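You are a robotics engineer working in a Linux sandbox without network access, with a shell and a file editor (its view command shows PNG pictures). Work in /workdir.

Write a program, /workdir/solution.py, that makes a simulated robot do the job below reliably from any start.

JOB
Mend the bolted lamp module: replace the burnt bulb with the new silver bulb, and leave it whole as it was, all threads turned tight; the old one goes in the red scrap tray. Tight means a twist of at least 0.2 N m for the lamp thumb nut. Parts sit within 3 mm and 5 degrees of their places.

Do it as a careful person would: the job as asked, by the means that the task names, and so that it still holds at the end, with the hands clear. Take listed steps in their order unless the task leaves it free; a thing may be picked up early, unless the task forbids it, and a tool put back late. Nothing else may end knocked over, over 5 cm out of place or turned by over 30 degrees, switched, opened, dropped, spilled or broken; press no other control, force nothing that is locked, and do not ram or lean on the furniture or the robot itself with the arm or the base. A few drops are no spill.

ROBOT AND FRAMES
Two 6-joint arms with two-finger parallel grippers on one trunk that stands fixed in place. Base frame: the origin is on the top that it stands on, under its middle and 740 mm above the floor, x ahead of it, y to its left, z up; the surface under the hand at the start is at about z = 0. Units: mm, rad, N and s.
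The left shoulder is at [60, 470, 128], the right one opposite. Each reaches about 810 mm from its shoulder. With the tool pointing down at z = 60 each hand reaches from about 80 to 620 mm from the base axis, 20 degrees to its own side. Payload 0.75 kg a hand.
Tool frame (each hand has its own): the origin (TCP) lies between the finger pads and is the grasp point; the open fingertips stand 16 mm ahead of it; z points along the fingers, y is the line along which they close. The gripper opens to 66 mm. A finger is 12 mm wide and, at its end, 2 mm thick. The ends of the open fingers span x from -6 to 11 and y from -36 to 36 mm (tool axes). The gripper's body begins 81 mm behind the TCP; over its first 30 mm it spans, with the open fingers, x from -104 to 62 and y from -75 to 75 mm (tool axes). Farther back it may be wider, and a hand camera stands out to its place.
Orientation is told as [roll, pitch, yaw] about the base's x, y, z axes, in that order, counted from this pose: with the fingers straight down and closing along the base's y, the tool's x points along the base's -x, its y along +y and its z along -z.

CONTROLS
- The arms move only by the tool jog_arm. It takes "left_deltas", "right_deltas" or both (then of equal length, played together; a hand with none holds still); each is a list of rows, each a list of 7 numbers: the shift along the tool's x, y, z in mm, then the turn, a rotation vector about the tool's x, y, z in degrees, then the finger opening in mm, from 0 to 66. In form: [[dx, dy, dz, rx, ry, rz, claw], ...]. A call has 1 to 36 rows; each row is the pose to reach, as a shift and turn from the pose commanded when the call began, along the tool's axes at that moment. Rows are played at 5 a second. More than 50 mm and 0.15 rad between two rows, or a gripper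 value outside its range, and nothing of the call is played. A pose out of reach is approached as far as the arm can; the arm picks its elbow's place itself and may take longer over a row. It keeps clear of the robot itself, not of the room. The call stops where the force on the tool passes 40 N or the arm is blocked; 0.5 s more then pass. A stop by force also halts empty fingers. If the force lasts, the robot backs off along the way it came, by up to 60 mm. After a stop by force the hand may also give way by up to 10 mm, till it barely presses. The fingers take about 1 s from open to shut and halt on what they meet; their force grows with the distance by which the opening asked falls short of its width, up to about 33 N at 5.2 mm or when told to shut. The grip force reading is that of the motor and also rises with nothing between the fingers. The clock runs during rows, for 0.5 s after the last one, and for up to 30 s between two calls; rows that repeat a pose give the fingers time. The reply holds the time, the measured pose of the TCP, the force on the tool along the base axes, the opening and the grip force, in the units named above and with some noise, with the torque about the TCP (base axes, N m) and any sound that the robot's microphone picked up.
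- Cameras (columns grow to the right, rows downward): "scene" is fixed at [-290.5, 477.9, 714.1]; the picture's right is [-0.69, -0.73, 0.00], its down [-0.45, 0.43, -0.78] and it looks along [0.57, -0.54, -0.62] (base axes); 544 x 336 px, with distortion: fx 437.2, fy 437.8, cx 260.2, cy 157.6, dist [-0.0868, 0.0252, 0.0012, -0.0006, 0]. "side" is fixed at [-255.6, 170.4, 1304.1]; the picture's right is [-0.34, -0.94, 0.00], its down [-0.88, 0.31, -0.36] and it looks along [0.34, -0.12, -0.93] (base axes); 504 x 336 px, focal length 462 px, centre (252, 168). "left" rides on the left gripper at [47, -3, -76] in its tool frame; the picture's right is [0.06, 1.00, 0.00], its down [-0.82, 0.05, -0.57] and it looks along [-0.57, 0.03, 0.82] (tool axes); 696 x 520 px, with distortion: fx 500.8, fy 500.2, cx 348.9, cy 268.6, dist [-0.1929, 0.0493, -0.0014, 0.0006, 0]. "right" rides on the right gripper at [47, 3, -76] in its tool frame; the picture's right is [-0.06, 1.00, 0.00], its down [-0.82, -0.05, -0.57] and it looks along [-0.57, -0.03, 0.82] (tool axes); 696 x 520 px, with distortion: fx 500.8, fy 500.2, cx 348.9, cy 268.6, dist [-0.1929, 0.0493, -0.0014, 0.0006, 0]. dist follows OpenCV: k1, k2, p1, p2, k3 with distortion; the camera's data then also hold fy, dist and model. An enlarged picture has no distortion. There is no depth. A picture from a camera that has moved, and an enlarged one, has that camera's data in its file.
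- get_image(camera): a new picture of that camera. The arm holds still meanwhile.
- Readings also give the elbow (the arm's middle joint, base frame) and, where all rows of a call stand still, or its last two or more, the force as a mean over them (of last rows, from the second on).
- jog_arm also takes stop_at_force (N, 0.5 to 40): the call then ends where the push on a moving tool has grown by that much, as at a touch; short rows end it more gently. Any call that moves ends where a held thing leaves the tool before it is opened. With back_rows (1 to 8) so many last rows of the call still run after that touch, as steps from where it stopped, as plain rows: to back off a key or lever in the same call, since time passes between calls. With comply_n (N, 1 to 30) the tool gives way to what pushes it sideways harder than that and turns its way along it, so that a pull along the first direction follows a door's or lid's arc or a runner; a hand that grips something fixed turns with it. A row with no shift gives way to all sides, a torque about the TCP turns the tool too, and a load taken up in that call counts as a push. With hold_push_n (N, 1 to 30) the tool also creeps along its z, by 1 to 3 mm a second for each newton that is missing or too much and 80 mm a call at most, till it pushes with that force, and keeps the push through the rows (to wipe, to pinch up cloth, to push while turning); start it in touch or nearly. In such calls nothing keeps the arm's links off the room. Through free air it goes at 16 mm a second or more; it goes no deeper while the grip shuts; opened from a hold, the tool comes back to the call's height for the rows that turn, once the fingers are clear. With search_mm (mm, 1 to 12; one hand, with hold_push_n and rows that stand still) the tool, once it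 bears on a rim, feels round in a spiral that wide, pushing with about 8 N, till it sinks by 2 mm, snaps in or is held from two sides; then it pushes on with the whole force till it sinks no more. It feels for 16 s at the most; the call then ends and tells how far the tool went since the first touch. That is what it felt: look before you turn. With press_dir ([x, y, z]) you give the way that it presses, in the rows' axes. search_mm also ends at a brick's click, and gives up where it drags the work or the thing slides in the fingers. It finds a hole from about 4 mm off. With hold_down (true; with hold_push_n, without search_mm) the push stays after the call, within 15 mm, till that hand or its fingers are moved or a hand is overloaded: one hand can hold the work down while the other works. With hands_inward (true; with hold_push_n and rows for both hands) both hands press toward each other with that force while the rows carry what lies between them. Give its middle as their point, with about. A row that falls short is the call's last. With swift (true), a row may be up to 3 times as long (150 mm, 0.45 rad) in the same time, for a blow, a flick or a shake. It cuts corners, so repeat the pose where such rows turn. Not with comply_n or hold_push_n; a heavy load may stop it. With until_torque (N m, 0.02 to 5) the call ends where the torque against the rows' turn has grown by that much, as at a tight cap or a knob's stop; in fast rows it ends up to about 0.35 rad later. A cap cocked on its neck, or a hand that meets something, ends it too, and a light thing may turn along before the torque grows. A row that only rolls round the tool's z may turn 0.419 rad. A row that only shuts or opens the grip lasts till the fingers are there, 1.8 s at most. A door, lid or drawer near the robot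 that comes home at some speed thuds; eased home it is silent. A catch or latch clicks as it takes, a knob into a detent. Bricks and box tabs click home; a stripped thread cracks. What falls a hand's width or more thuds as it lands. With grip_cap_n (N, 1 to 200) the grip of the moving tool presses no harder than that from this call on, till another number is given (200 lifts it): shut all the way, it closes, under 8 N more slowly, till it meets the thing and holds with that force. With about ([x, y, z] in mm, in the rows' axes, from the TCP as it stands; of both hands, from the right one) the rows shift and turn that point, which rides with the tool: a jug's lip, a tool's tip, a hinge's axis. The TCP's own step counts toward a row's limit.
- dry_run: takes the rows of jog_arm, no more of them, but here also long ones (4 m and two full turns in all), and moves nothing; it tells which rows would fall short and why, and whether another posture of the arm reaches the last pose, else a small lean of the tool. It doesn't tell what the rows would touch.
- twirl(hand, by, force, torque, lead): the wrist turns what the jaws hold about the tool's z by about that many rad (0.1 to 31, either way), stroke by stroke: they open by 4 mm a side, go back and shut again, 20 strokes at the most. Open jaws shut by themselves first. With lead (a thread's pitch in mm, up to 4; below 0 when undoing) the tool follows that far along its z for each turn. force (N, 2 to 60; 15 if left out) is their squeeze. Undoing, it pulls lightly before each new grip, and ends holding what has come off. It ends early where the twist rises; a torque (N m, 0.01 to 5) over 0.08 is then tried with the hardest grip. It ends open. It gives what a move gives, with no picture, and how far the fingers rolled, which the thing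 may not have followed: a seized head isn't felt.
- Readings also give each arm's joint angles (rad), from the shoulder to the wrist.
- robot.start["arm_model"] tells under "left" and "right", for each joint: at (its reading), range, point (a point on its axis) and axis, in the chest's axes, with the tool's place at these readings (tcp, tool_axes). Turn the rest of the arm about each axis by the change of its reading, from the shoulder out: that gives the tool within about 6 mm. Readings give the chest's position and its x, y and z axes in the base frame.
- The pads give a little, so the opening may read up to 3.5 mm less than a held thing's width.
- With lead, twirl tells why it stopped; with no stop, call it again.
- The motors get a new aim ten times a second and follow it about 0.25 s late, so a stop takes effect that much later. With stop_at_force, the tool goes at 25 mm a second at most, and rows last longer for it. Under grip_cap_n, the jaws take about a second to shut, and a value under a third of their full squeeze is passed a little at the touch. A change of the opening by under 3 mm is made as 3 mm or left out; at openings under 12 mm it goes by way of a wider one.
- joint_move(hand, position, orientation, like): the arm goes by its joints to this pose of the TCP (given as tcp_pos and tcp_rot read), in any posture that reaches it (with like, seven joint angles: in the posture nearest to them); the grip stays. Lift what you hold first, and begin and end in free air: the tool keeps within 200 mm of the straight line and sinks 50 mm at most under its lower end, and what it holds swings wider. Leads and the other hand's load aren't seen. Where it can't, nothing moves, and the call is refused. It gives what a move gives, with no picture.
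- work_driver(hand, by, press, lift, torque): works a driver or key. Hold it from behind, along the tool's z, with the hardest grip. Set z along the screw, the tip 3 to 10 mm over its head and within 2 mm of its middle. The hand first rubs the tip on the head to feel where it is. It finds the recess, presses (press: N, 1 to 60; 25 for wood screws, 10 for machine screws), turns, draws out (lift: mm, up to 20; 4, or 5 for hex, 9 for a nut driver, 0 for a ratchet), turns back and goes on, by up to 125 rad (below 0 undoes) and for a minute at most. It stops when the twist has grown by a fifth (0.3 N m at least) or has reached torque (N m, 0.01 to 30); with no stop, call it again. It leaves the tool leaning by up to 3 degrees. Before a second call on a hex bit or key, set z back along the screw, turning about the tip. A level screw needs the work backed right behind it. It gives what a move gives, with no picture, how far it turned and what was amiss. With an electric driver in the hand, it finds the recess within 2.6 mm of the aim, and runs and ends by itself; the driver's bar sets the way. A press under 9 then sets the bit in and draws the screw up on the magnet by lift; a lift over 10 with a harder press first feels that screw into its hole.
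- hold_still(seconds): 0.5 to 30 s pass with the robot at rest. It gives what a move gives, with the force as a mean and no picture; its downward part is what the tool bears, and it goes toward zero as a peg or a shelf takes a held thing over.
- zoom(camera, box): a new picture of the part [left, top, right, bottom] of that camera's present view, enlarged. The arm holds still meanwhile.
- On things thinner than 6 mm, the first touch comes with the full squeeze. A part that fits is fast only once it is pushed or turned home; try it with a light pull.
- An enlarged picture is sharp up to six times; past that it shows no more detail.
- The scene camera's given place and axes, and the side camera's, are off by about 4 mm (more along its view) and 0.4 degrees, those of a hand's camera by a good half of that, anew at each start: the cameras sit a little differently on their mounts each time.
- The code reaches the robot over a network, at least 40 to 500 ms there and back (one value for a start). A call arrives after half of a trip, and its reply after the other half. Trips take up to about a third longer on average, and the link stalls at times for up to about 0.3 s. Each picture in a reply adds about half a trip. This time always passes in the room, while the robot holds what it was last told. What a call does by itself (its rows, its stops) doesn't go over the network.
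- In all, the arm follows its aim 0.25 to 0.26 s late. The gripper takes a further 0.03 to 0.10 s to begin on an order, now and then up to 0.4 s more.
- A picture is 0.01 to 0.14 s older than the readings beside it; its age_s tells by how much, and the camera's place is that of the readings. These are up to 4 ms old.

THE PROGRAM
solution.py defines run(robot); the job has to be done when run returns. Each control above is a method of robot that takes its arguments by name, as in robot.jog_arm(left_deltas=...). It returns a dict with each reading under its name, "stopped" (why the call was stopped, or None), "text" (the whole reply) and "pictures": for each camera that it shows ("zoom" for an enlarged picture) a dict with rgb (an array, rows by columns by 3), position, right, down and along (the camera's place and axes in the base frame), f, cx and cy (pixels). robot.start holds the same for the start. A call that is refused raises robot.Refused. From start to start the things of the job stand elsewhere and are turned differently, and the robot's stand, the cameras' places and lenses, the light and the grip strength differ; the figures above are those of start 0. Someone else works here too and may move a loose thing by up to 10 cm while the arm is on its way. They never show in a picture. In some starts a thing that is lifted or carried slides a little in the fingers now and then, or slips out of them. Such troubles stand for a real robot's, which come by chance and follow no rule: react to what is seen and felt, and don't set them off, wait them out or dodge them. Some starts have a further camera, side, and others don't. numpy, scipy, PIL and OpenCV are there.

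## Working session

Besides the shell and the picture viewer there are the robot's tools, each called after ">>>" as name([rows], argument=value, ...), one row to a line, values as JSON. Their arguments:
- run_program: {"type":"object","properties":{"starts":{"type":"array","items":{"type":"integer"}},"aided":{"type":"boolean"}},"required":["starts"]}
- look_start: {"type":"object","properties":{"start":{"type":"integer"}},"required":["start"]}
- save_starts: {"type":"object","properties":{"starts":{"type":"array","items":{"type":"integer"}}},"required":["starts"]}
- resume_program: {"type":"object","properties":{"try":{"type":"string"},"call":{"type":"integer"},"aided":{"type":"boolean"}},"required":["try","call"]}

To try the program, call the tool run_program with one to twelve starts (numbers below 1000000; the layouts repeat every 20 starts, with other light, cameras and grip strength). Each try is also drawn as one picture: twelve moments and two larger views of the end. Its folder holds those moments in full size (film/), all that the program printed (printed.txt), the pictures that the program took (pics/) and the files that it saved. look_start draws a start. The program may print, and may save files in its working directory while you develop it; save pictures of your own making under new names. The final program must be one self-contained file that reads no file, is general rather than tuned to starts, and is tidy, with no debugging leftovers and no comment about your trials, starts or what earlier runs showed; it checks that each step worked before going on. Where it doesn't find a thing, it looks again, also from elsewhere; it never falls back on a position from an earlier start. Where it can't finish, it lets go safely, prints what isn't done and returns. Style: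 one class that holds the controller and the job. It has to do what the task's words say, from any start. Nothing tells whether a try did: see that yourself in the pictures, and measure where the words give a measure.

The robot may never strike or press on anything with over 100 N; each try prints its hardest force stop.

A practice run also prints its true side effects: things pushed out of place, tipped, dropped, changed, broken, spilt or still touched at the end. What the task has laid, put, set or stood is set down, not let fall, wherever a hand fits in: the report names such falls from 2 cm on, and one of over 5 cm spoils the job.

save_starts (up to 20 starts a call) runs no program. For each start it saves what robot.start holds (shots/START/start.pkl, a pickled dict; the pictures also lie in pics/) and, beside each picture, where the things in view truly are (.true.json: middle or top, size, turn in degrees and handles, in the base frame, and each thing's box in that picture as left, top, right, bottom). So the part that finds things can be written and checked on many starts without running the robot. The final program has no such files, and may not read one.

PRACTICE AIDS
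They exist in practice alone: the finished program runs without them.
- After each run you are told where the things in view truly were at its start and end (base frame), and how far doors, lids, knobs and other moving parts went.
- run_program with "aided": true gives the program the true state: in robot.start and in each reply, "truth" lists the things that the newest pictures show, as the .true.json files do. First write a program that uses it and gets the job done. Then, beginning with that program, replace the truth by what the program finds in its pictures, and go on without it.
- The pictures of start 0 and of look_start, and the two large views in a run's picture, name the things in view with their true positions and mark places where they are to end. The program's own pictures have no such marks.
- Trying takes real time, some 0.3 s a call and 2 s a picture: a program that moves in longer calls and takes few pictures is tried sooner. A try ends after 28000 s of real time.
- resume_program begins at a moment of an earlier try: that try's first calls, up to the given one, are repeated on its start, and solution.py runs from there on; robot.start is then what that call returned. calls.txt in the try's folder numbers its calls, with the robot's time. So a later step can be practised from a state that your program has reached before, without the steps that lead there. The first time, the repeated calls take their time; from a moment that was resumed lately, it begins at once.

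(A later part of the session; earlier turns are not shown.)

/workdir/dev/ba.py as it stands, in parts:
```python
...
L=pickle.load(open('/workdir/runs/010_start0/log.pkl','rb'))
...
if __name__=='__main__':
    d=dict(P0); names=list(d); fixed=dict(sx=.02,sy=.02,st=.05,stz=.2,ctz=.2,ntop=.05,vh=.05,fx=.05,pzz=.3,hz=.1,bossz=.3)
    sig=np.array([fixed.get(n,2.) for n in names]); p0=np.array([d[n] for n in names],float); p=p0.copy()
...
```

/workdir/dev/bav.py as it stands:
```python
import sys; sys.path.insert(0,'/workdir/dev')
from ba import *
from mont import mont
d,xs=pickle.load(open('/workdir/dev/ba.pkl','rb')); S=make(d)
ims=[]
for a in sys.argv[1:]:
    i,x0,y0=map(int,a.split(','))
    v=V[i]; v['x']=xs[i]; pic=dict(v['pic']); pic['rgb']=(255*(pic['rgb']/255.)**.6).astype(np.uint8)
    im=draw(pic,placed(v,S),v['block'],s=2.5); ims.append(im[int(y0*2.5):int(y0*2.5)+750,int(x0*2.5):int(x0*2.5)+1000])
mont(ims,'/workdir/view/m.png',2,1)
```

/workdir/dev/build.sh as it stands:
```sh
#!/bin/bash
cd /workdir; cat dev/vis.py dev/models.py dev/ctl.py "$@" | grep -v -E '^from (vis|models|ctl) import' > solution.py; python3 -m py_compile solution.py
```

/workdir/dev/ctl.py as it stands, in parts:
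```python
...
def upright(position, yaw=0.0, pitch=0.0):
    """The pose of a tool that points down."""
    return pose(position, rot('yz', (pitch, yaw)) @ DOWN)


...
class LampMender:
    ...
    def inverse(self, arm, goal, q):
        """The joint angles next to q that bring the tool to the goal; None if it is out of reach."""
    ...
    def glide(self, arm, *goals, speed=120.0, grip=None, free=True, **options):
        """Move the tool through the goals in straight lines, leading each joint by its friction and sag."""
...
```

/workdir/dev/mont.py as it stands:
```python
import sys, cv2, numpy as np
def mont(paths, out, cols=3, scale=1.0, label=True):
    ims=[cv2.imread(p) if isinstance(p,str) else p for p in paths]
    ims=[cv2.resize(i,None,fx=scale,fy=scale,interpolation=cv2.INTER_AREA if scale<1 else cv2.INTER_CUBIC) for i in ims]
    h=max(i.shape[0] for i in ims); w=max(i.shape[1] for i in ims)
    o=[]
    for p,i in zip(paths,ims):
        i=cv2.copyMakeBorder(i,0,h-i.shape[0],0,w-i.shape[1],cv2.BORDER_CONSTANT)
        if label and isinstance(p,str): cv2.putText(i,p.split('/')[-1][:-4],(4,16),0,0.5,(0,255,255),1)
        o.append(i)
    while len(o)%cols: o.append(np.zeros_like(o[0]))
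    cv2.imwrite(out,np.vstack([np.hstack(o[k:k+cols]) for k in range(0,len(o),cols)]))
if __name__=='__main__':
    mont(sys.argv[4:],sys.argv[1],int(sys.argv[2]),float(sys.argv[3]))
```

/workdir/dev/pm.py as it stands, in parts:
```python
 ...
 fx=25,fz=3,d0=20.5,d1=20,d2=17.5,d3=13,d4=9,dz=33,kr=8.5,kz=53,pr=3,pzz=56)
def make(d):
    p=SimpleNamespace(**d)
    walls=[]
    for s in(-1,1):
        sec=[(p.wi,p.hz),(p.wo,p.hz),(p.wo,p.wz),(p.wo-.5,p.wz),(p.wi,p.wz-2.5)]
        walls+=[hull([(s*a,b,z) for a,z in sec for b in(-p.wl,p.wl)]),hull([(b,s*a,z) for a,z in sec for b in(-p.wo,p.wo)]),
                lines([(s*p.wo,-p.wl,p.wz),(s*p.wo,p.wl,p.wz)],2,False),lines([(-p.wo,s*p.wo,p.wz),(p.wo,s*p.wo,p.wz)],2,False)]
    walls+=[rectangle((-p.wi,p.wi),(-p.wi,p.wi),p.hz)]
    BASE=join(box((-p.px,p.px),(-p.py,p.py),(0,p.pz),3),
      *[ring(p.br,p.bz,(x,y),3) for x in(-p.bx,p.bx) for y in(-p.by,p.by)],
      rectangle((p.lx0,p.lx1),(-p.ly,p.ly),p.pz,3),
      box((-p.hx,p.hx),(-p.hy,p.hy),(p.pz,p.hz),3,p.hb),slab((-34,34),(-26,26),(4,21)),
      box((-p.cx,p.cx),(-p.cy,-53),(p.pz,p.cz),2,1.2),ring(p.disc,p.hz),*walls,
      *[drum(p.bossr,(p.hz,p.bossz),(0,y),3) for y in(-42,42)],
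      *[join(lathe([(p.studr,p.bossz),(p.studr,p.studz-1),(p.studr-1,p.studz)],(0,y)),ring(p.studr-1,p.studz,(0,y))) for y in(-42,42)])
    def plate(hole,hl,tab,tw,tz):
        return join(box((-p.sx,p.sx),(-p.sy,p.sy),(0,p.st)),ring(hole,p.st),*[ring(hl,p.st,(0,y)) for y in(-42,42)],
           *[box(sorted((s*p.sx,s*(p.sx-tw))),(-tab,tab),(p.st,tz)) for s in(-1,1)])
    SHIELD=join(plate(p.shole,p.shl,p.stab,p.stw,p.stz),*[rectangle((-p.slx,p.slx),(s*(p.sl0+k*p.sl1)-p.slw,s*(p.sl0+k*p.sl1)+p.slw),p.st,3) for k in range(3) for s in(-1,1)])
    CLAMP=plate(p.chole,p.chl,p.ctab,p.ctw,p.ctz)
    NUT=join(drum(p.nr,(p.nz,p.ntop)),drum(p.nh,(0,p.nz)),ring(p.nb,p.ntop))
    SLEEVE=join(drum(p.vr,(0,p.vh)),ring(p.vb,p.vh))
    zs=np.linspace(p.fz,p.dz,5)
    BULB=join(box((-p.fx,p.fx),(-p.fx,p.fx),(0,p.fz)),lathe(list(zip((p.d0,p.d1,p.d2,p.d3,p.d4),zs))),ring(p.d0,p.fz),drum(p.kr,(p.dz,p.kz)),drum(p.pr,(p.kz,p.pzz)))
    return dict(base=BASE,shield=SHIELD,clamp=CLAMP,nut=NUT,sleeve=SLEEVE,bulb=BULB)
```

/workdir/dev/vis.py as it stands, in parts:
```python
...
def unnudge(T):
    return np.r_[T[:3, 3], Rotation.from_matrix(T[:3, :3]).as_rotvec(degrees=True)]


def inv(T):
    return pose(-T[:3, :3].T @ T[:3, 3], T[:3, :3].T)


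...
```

View /workdir/view/m.png

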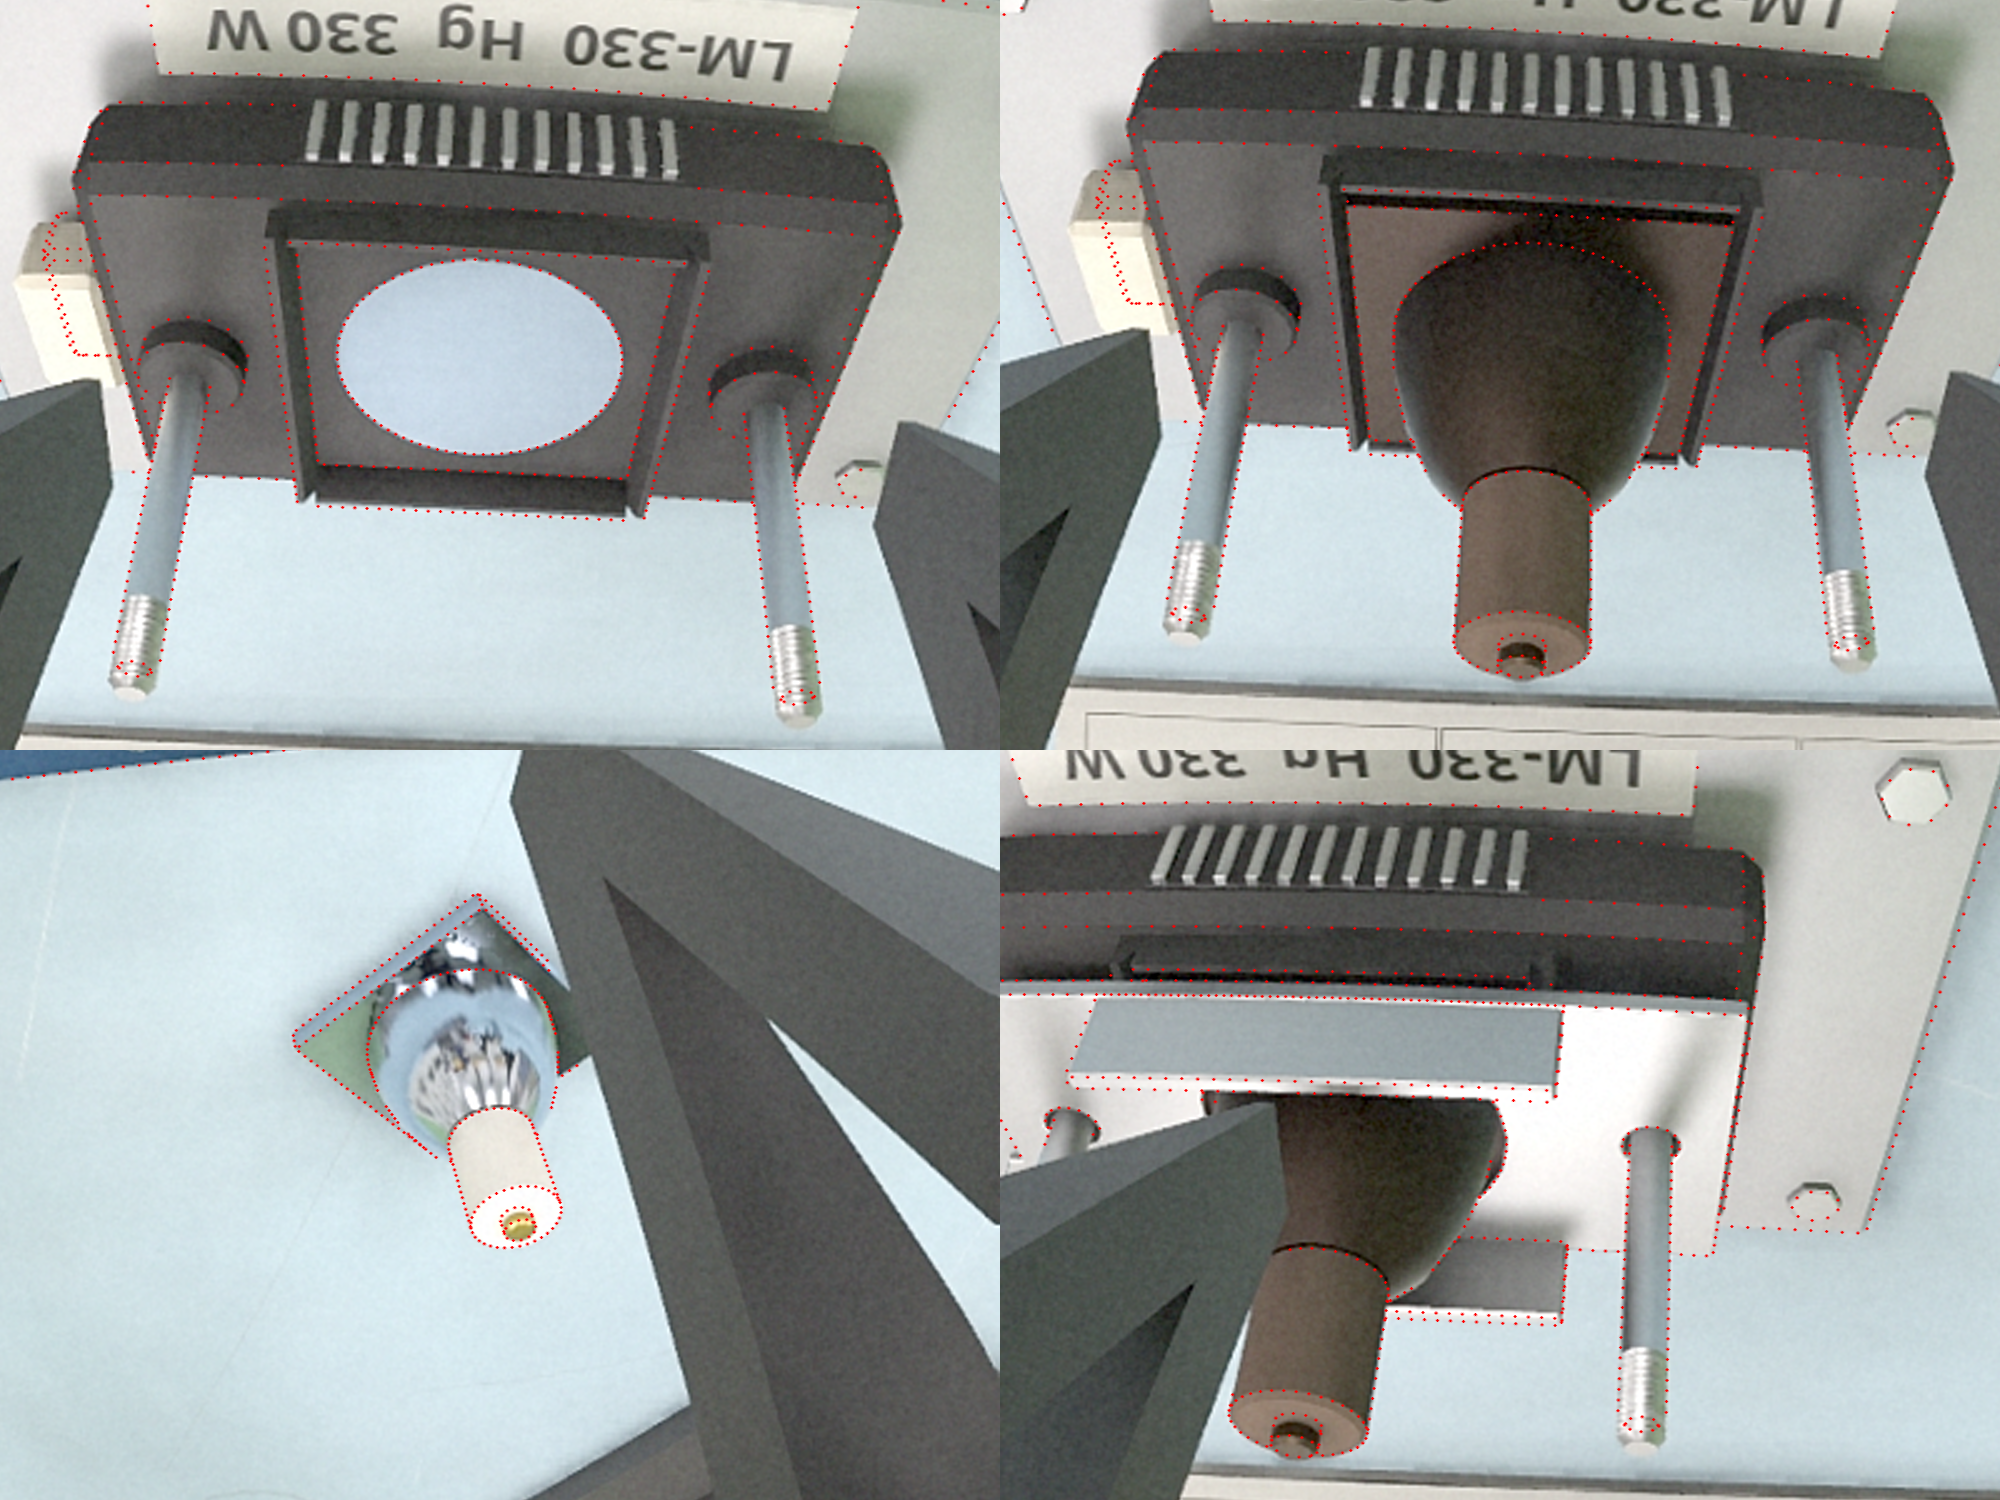

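```bash
cd /workdir && python3 - <<'EOF'
s=open('dev/pm.py').read()
s=s.replace("def make(d):","P0.update(px=55,py=85,pz=6,pb=1,bx=43,by=73,bz=9,br=4.3,lx0=-53,lx1=-35.6,hx=33,hy=55,cx=10,cy=68,cz=20,disc=21,wi=25.6,wo=28.4,bossz=29,studz=80,studc=1.2,nz=11,vb=3.7,fz=6,dz=35.5,kz=56,pzz=59.5,d0=20,d1=19.4,d2=17.3,d3=13.8,d4=8.5,stw=2,ctw=2,chole=21.6,hz0=4,lz=6.2)\ndef make(d):")
s=s.replace("(0,p.pz),3),","(0,p.pz),3,p.pb),").replace("(-p.ly,p.ly),p.pz,3)","(-p.ly,p.ly),p.lz,3)").replace("(p.pz,p.hz),3,p.hb)","(p.hz0,p.hz),3,p.hb)").replace("p.studz-1","p.studz-p.studc").replace("p.studr-1","p.studr-p.studc")
open('dev/pm.py','w').write(s)
EOF
sed -i 's/pzz=.3,hz=.1,bossz=.3/kz=.3,hz=.1/' dev/ba.py; python3 dev/ba.py | tail -3; python3 dev/bav.py 72,50,0 59,130,30 5,150,0 68,296,0
```

```text
6 0.7031142214969924 0.12992646014463885
7 0.7067421701058155 0.07249688085538117
{'px': 55.04, 'py': 85.04, 'pz': 5.85, 'bx': 42.98, 'by': 73.1, 'bz': 8.1, 'br': 4.18, 'lx0': -53.5, 'lx1': -35.88, 'ly': 45.04, 'hx': 33.02, 'hy': 55.02, 'hz': 24.02, 'hb': 3.05, 'cx': 11.82, 'cy': 67.95, 'cz': 21.87, 'disc': 20.94, 'wi': 25.39, 'wo': 27.12, 'wz': 29.88, 'wl': 26.0, 'bossr': 7.77, 'bossz': 28.71, 'studr': 2.98, 'studz': 80.46, 'sx': 25.89, 'sy': 52.97, 'st': 2.62, 'shole': 11.16, 'shl': 4.1, 'stab': 17.79, 'stw': 2.12, 'stz': 14.99, 'slx': 17.11, 'sl0': 16.04, 'sl1': 5.01, 'slw': 1.05, 'chole': 21.58, 'chl': 4.06, 'ctab': 29.97, 'ctw': 2.02, 'ctz': 17.07, 'nr': 12.7, 'nz': 11.13, 'nh': 6.89, 'nb': 3.16, 'ntop': 21.97, 'vr': 7.47, 'vb': 3.67, 'vh': 32.01, 'fx': 25.08, 'fz': 5.42, 'd0': 20.04, 'd1': 19.48, 'd2': 17.4, 'd3': 14.18, 'd4': 7.92, 'dz': 34.39, 'kr': 8.51, 'kz': 54.91, 'pr': 2.9, 'pzz': 57.98, 'pb': 1.54, 'studc': 1.0, 'hz0': 5.72, 'lz': 6.0}
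```

View /workdir/view/m.png

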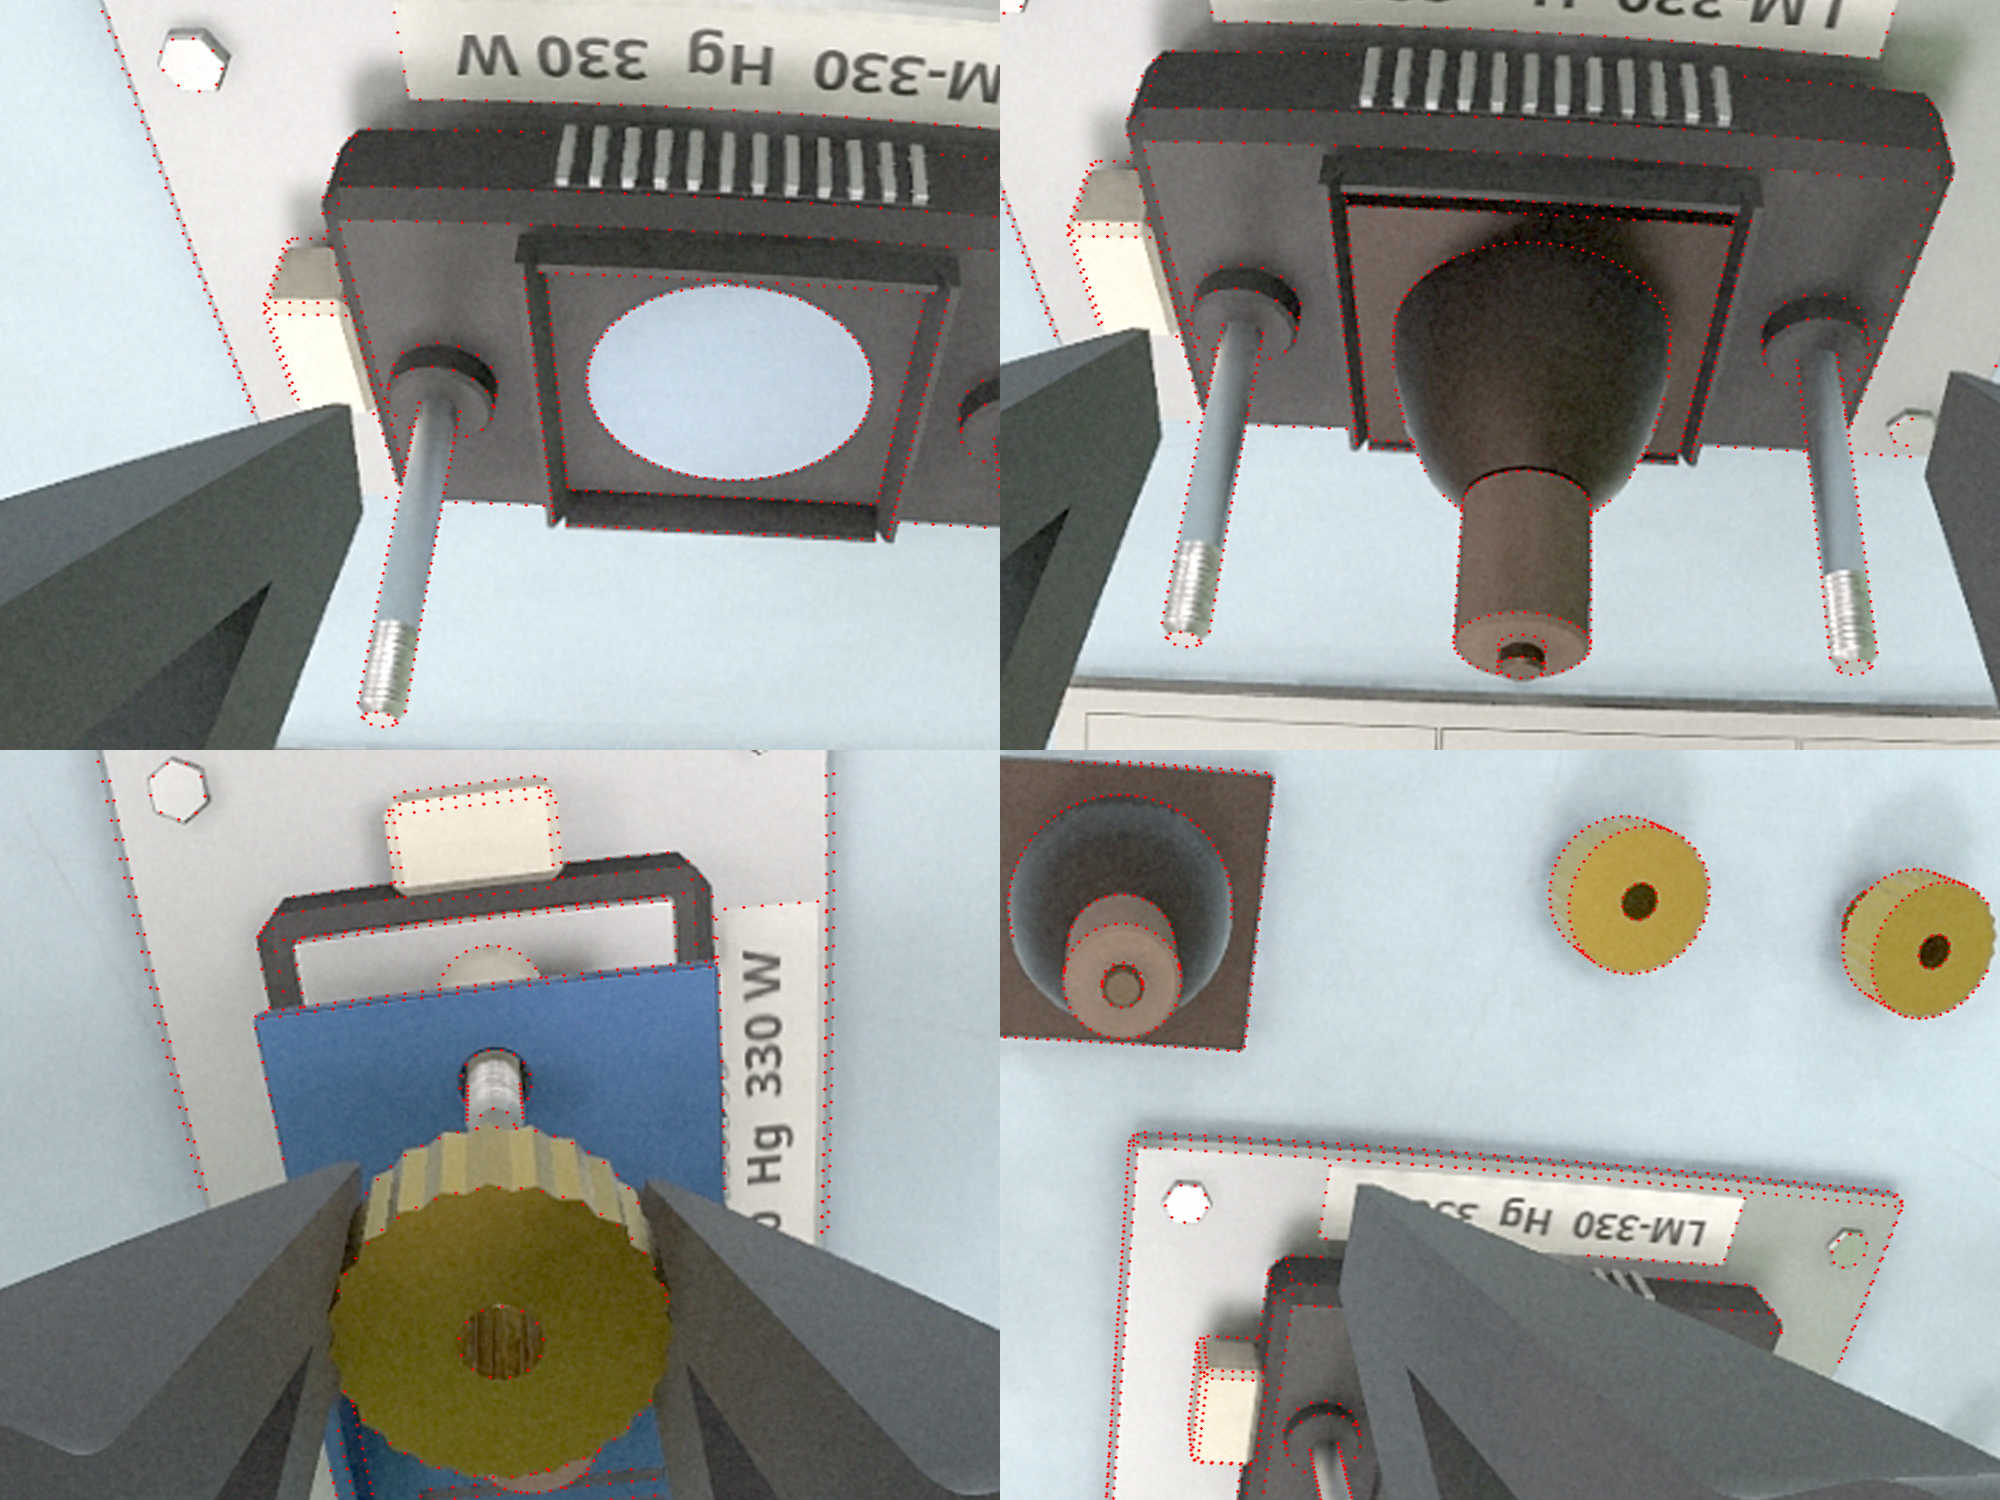

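```bash
cd /workdir
cat > dev/e9.py <<'EOF'
def run(robot):
    m=LampMender(robot); L,R=m.arms['left'],m.arms['right']
    print(L.limits,L.at,R.limits,R.at)
    m.glide(R,upright((200,-400,280)))
    m.glide(L,upright((200,0,200)))
    first=True
    for g in (38,66):
      for yaw in range(-100,161,20):
        xs=list(range(160,30,-5))
        rows=[[*map(float,unnudge(inv(L.aim)@upright((x,0,93),yaw))),g] for x in [200]+xs]
        r=robot.dry_run(left_deltas=rows)
        if first: print({k:v for k,v in r.items()}); first=False
        print(g,yaw,r['text'][:260])
    for z in (20,60,93,130,160,200,260,330):
        rows=[[*map(float,unnudge(inv(L.aim)@upright((200,y,z),0))),66] for y in range(0,-200,-10)]
        print('reach',z,robot.dry_run(left_deltas=rows)['text'][:200])
        ok=[y for y in range(0,-200,-2) if L and m.inverse(L,upright((200,y,z),0),L.q) is not None]; print('   own',ok[-1:] , m.inverse(L,upright((200,ok[-1],z),0),L.q) if ok else '')
    for z in (20,160):
      for x in (100,150,200):
        rows=[[*map(float,unnudge(inv(L.aim)@upright((x,y,z),0))),66] for y in range(200,500,10)]
        print('near',x,z,robot.dry_run(left_deltas=rows)['text'][:200])
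    robot.zoom(camera='scene',box=[100,0,444,212])
EOF
dev/build.sh dev/devlib.py dev/e9.py
```

```text
(no output)
```

>>> run_program(starts=[13])

```text
start 13: the program ran to its end; ended at 16 s after 45 calls; force stops 0; side effects: none; picture: runs/011_start13/film.png
truly, at the start (base frame, mm): new silver bulb middle [191.0, 192.0, 28.0], turned -39.0 degrees; bulb clamp middle [100.0, 50.0, 39.0], turned -90.0 degrees; heat shield middle [100.0, 50.0, 72.0], turned -90.0 degrees; spacer sleeve middle [100.0, 92.0, 49.0], turned -90.0 degrees; lamp thumb nut middle [100.0, 92.0, 79.0], turned -90.0 degrees; lamp thumb nut middle [100.0, 8.0, 79.0], turned -90.0 degrees; burnt bulb middle [100.0, 50.0, 52.0], turned -90.0 degrees; red scrap tray top [120.0, -240.0, 4.0], turned -90.0 degrees; lamp module leaflet middle [381.0, -83.0, 133.0], turned -80.0 degrees; red scrap tray middle [120.0, -240.0, 18.0], turned -90.0 degrees
truly, at the end (base frame, mm): new silver bulb middle [191.0, 192.0, 28.0], turned -39.0 degrees; bulb clamp middle [100.0, 50.0, 39.0], turned -90.0 degrees; heat shield middle [100.0, 50.0, 72.0], turned -90.0 degrees; spacer sleeve middle [100.0, 92.0, 49.0], turned -90.0 degrees; lamp thumb nut middle [100.0, 92.0, 79.0], turned -90.0 degrees; lamp thumb nut middle [100.0, 8.0, 79.0], turned -90.0 degrees; burnt bulb middle [100.0, 50.0, 52.0], turned -90.0 degrees; red scrap tray top [120.0, -240.0, 4.0], turned -90.0 degrees; lamp module leaflet middle [381.0, -83.0, 133.0], turned -80.0 degrees; red scrap tray middle [120.0, -240.0, 18.0], turned -90.0 degrees
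6.48 68.17 15.07  0.04 96.77 76.43]
reach 60 left hand would fall short: row 12, 13, 14, 15, 16, 17, 18, 19, 20 (row 12: the arm is stretched; short by 6.0 mm and 0.0 rad; no clear posture reaches the last pose from here)
   own [-104] [76.29 63.67 16.35  0.04 99.98 76.25]
reach 93 left hand would fall short: row 11, 12, 13, 14, 15, 16, 17, 18, 19, 20 (row 11: the arm is stretched; short by 4.0 mm and 0.0 rad; no clear posture reaches the last pose from here)
   own [-96] [ 76.11  62.17  12.92   0.04 104.92  76.07]
reach 130 left hand would fall short: row 10, 11, 12, 13, 14, 15, 16, 17, 18, 19, 20 (row 10: the arm is stretched; short by 6.0 mm and 0.0 rad; no clear posture reaches the last pose from here)
   own [-82] [ 75.77  54.9   20.05   0.04 105.05  75.73]
reach 160 left hand would fall short: row 9, 10, 11, 12, 13, 14, 15, 16, 17, 18, 19, 20 (row 9: the arm is stretched; short by 8.0 mm and 0.0 rad; no clear posture reaches the last pose from here)
   own [-72] [ 75.52  55.29  13.25   0.05 111.47  75.48]
reach 200 left hand would fall short: row 7, 8, 9, 10, 11, 12, 13, 14, 15, 16, 17, 18, 19, 20 (row 7: the arm is stretched; short by 6.0 mm and 0.0 rad; no clear posture reaches the last pose from here)
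   own [-52] [ 74.99  48.75  17.96   0.05 113.29  74.96]
reach 260 left hand would fall short: row 3, 4, 5, 6, 7, 8, 9, 10, 11, 12, 13, 14, 15, 16, 17, 18, 19, 20 (row 3: the arm is stretched; short by 3.0 mm and 0.0 rad; no clear posture reaches the last pose from h
   own [-16] [ 73.93  42.07  18.19   0.05 119.75  73.9 ]
reach 330 left hand would fall short: row 1, 2, 3, 4, 5, 6, 7, 8, 9, 10, 11, 12, 13, 14, 15, 16, 17, 18, 19, 20 (row 1: joint 5 at its end (1 is at the shoulder); short by 41.0 mm and 0.017 rad; no clear postur
   own [] 
near 100 20 left hand would fall short: row 13, 14, 15, 16, 17, 18, 19, 20, 21, 22, 23, 24, 25, 26, 27, 28, 29, 30 (row 13: the arm would meet the robot's body; short by 13.0 mm and 0.0 rad; no clear posture reac
near 150 20 left hand would fall short: row 14, 15, 16, 17, 18, 19, 20, 21, 22, 23, 24, 25, 26, 27, 28, 29, 30 (row 14: the arm would meet the robot's body; short by 12.0 mm and 0.0 rad; no clear posture reaches 
near 200 20 every row is in reach
near 100 160 left hand would fall short: row 25, 26, 27, 28, 29, 30 (row 25: the arm would meet the robot's body; short by 9.0 mm and 0.0 rad; another posture of the arm reaches the last pose)
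near 150 160 every row is in reach
near 200 160 every row is in reach
```

```bash
cd /workdir; cat runs/011_start13/printed.txt | cut -c1-330
```

```text
left mount [-1.26 -1.04  2.14  0.2   0.12  0.01] 0.8727562149941155
right mount [ 2.52  1.71 -3.3  -0.19 -0.12 -0.08] 0.900504461127768
[[-175.  175.]
 [-104.   70.]
 [   2.  178.]
 [-175.  175.]
 [-105.  126.]
 [-175.  175.]] [ 49.79   5.78  71.55  -0.04 103.34  49.67] [[-175.  175.]
 [-104.   70.]
 [   2.  178.]
 [-175.  175.]
 [-105.  126.]
 [-175.  175.]] [ 54.46  33.5   37.45   0.08 109.96  54.38]
{'stopped': None, 'text': "left hand would fall short: row 20, 21, 22, 23, 24, 25, 26, 27 (row 20: the arm would meet the robot's body; short by 4.0 mm and 0.0 rad; no clear posture reaches the last pose from here)", 'left hand would fall short': "row 20, 21, 22, 23, 24, 25, 26, 27 (row 20: the arm would meet the robot's body; s
38 -100 left hand would fall short: row 20, 21, 22, 23, 24, 25, 26, 27 (row 20: the arm would meet the robot's body; short by 4.0 mm and 0.0 rad; no clear posture reaches the last pose from here)
38 -80 left hand would fall short: row 20, 21, 22, 23, 24, 25, 26, 27 (row 20: the arm would meet the robot's body; short by 5.0 mm and 0.0 rad; no clear posture reaches the last pose from here)
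38 -60 left hand would fall short: row 21, 22, 23, 24, 25, 26, 27 (row 21: the arm would meet the robot's body; short by 7.0 mm and 0.0 rad; no clear posture reaches the last pose from here)
38 -40 left hand would fall short: row 23, 24, 25, 26, 27 (row 23: the arm would meet the robot's body; short by 3.0 mm and 0.0 rad; no clear posture reaches the last pose from here)
38 -20 left hand would fall short: row 25, 26, 27 (row 25: the arm would meet the robot's body; short by 6.0 mm and 0.0 rad; no clear posture reaches the last pose from here; it does with the tool turned by [-0.489, 0.175, 0.0] rad about the base axes)
38 0 left hand would fall short: row 24, 25, 26, 27 (row 24: the arm would meet the robot's body; short by 6.0 mm and 0.0 rad; no clear posture reaches the last pose from here; it does with the tool turned by [-0.192, 0.192, 0.0] rad about the base axes)
38 20 left hand would fall short: row 27 (row 27: the arm would meet the robot's body; short by 7.0 mm and 0.0 rad; no clear posture reaches the last pose from here; it does with the tool turned by [0.227, 0.471, 0.0] rad about the base axes)
38 40 left hand would fall short: row 23, 24, 25, 26, 27 (row 23: the arm would meet the robot's body; short by 3.0 mm and 0.0 rad; no clear posture reaches the last pose from here)
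38 60 left hand would fall short: row 21, 22, 23, 24, 25, 26, 27 (row 21: the arm would meet the robot's body; short by 6.0 mm and 0.0 rad; no clear posture reaches the last pose from here)
38 80 left hand would fall short: row 20, 21, 22, 23, 24, 25, 26, 27 (row 20: the arm would meet the robot's body; short by 5.0 mm and 0.0 rad; no clear posture reaches the last pose from here)
38 100 left hand would fall short: row 2, 3, 4, 5, 6, 7, 8, 9, 10, 11, 12, 13, 14, 15, 16, 17, 18, 19, 20, 21, 22, 23, 24, 25, 26, 27 (row 2: joint 6 at its end (1 is at the shoulder); short by 18.0 mm and 0.017 rad; no clear posture reaches the last pose from here)
38 120 left hand would fall short: row 1, 2, 3, 4, 5, 6, 7, 8, 9, 10, 11, 12, 13, 14, 15, 16, 17, 18, 19, 20, 21, 22, 23, 24, 25, 26, 27 (row 1: joint 6 at its end (1 is at the shoulder); short by 17.0 mm and 0.314 rad; no clear posture reaches the last pose from her
38 140 left hand would fall short: row 1, 2, 3, 4, 5, 6, 7, 8, 9, 10, 11, 12, 13, 14, 15, 16, 17, 18, 19, 20, 21, 22, 23, 24, 25, 26, 27 (row 1: joint 6 at its end (1 is at the shoulder); short by 33.0 mm and 0.663 rad; no clear posture reaches the last pose from her
38 160 left hand would fall short: row 1, 2, 3, 4, 5, 6, 7, 8, 9, 10, 11, 12, 13, 14, 15, 16, 17, 18, 19, 20, 21, 22, 23, 24, 25, 26, 27 (row 1: joint 6 at its end (1 is at the shoulder); short by 44.0 mm and 1.03 rad; no clear posture reaches the last pose from here
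66 -100 left hand would fall short: row 20, 21, 22, 23, 24, 25, 26, 27 (row 20: the arm would meet the robot's body; short by 4.0 mm and 0.0 rad; no clear posture reaches the last pose from here)
66 -80 left hand would fall short: row 20, 21, 22, 23, 24, 25, 26, 27 (row 20: the arm would meet the robot's body; short by 5.0 mm and 0.0 rad; no clear posture reaches the last pose from here)
66 -60 left hand would fall short: row 21, 22, 23, 24, 25, 26, 27 (row 21: the arm would meet the robot's body; short by 7.0 mm and 0.0 rad; no clear posture reaches the last pose from here)
66 -40 left hand would fall short: row 23, 24, 25, 26, 27 (row 23: the arm would meet the robot's body; short by 3.0 mm and 0.0 rad; no clear posture reaches the last pose from here)
66 -20 left hand would fall short: row 25, 26, 27 (row 25: the arm would meet the robot's body; short by 6.0 mm and 0.0 rad; no clear posture reaches the last pose from here; it does with the tool turned by [-0.489, 0.175, 0.0] rad about the base axes)
66 0 left hand would fall short: row 24, 25, 26, 27 (row 24: the arm would meet the robot's body; short by 6.0 mm and 0.0 rad; no clear posture reaches the last pose from here; it does with the tool turned by [-0.192, 0.192, 0.0] rad about the base axes)
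66 20 left hand would fall short: row 27 (row 27: the arm would meet the robot's body; short by 7.0 mm and 0.0 rad; no clear posture reaches the last pose from here; it does with the tool turned by [0.227, 0.471, 0.0] rad about the base axes)
66 40 left hand would fall short: row 23, 24, 25, 26, 27 (row 23: the arm would meet the robot's body; short by 3.0 mm and 0.0 rad; no clear posture reaches the last pose from here)
66 60 left hand would fall short: row 21, 22, 23, 24, 25, 26, 27 (row 21: the arm would meet the robot's body; short by 6.0 mm and 0.0 rad; no clear posture reaches the last pose from here)
66 80 left hand would fall short: row 20, 21, 22, 23, 24, 25, 26, 27 (row 20: the arm would meet the robot's body; short by 5.0 mm and 0.0 rad; no clear posture reaches the last pose from here)
66 100 left hand would fall short: row 2, 3, 4, 5, 6, 7, 8, 9, 10, 11, 12, 13, 14, 15, 16, 17, 18, 19, 20, 21, 22, 23, 24, 25, 26, 27 (row 2: joint 6 at its end (1 is at the shoulder); short by 18.0 mm and 0.017 rad; no clear posture reaches the last pose from here)
66 120 left hand would fall short: row 1, 2, 3, 4, 5, 6, 7, 8, 9, 10, 11, 12, 13, 14, 15, 16, 17, 18, 19, 20, 21, 22, 23, 24, 25, 26, 27 (row 1: joint 6 at its end (1 is at the shoulder); short by 17.0 mm and 0.314 rad; no clear posture reaches the last pose from her
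66 140 left hand would fall short: row 1, 2, 3, 4, 5, 6, 7, 8, 9, 10, 11, 12, 13, 14, 15, 16, 17, 18, 19, 20, 21, 22, 23, 24, 25, 26, 27 (row 1: joint 6 at its end (1 is at the shoulder); short by 33.0 mm and 0.663 rad; no clear posture reaches the last pose from her
66 160 left hand would fall short: row 1, 2, 3, 4, 5, 6, 7, 8, 9, 10, 11, 12, 13, 14, 15, 16, 17, 18, 19, 20, 21, 22, 23, 24, 25, 26, 27 (row 1: joint 6 at its end (1 is at the shoulder); short by 44.0 mm and 1.03 rad; no clear posture reaches the last pose from here
reach 20 left hand would fall short: row 13, 14, 15, 16, 17, 18, 19, 20 (row 13: joint 2 at its end (1 is at the shoulder); short by 8.0 mm and 0.0 rad; no clear posture reaches the last pose from here)
   own [-112] [76.48 68.17 15.07  0.04 96.77 76.43]
reach 60 left hand would fall short: row 12, 13, 14, 15, 16, 17, 18, 19, 20 (row 12: the arm is stretched; short by 6.0 mm and 0.0 rad; no clear posture reaches the last pose from here)
   own [-104] [76.29 63.67 16.35  0.04 99.98 76.25]
reach 93 left hand would fall short: row 11, 12, 13, 14, 15, 16, 17, 18, 19, 20 (row 11: the arm is stretched; short by 4.0 mm and 0.0 rad; no clear posture reaches the last pose from here)
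   own [-96] [ 76.11  62.17  12.92   0.04 104.92  76.07]
reach 130 left hand would fall short: row 10, 11, 12, 13, 14, 15, 16, 17, 18, 19, 20 (row 10: the arm is stretched; short by 6.0 mm and 0.0 rad; no clear posture reaches the last pose from here)
   own [-82] [ 75.77  54.9   20.05   0.04 105.05  75.73]
reach 160 left hand would fall short: row 9, 10, 11, 12, 13, 14, 15, 16, 17, 18, 19, 20 (row 9: the arm is stretched; short by 8.0 mm and 0.0 rad; no clear posture reaches the last pose from here)
   own [-72] [ 75.52  55.29  13.25   0.05 111.47  75.48]
reach 200 left hand would fall short: row 7, 8, 9, 10, 11, 12, 13, 14, 15, 16, 17, 18, 19, 20 (row 7: the arm is stretched; short by 6.0 mm and 0.0 rad; no clear posture reaches the last pose from here)
   own [-52] [ 74.99  48.75  17.96   0.05 113.29  74.96]
reach 260 left hand would fall short: row 3, 4, 5, 6, 7, 8, 9, 10, 11, 12, 13, 14, 15, 16, 17, 18, 19, 20 (row 3: the arm is stretched; short by 3.0 mm and 0.0 rad; no clear posture reaches the last pose from h
   own [-16] [ 73.93  42.07  18.19   0.05 119.75  73.9 ]
reach 330 left hand would fall short: row 1, 2, 3, 4, 5, 6, 7, 8, 9, 10, 11, 12, 13, 14, 15, 16, 17, 18, 19, 20 (row 1: joint 5 at its end (1 is at the shoulder); short by 41.0 mm and 0.017 rad; no clear postur
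   own [] 
near 100 20 left hand would fall short: row 13, 14, 15, 16, 17, 18, 19, 20, 21, 22, 23, 24, 25, 26, 27, 28, 29, 30 (row 13: the arm would meet the robot's body; short by 13.0 mm and 0.0 rad; no clear posture reac
near 150 20 left hand would fall short: row 14, 15, 16, 17, 18, 19, 20, 21, 22, 23, 24, 25, 26, 27, 28, 29, 30 (row 14: the arm would meet the robot's body; short by 12.0 mm and 0.0 rad; no clear posture reaches 
near 200 20 every row is in reach
near 100 160 left hand would fall short: row 25, 26, 27, 28, 29, 30 (row 25: the arm would meet the robot's body; short by 9.0 mm and 0.0 rad; another posture of the arm reaches the last pose)
near 150 160 every row is in reach
near 200 160 every row is in reach
```

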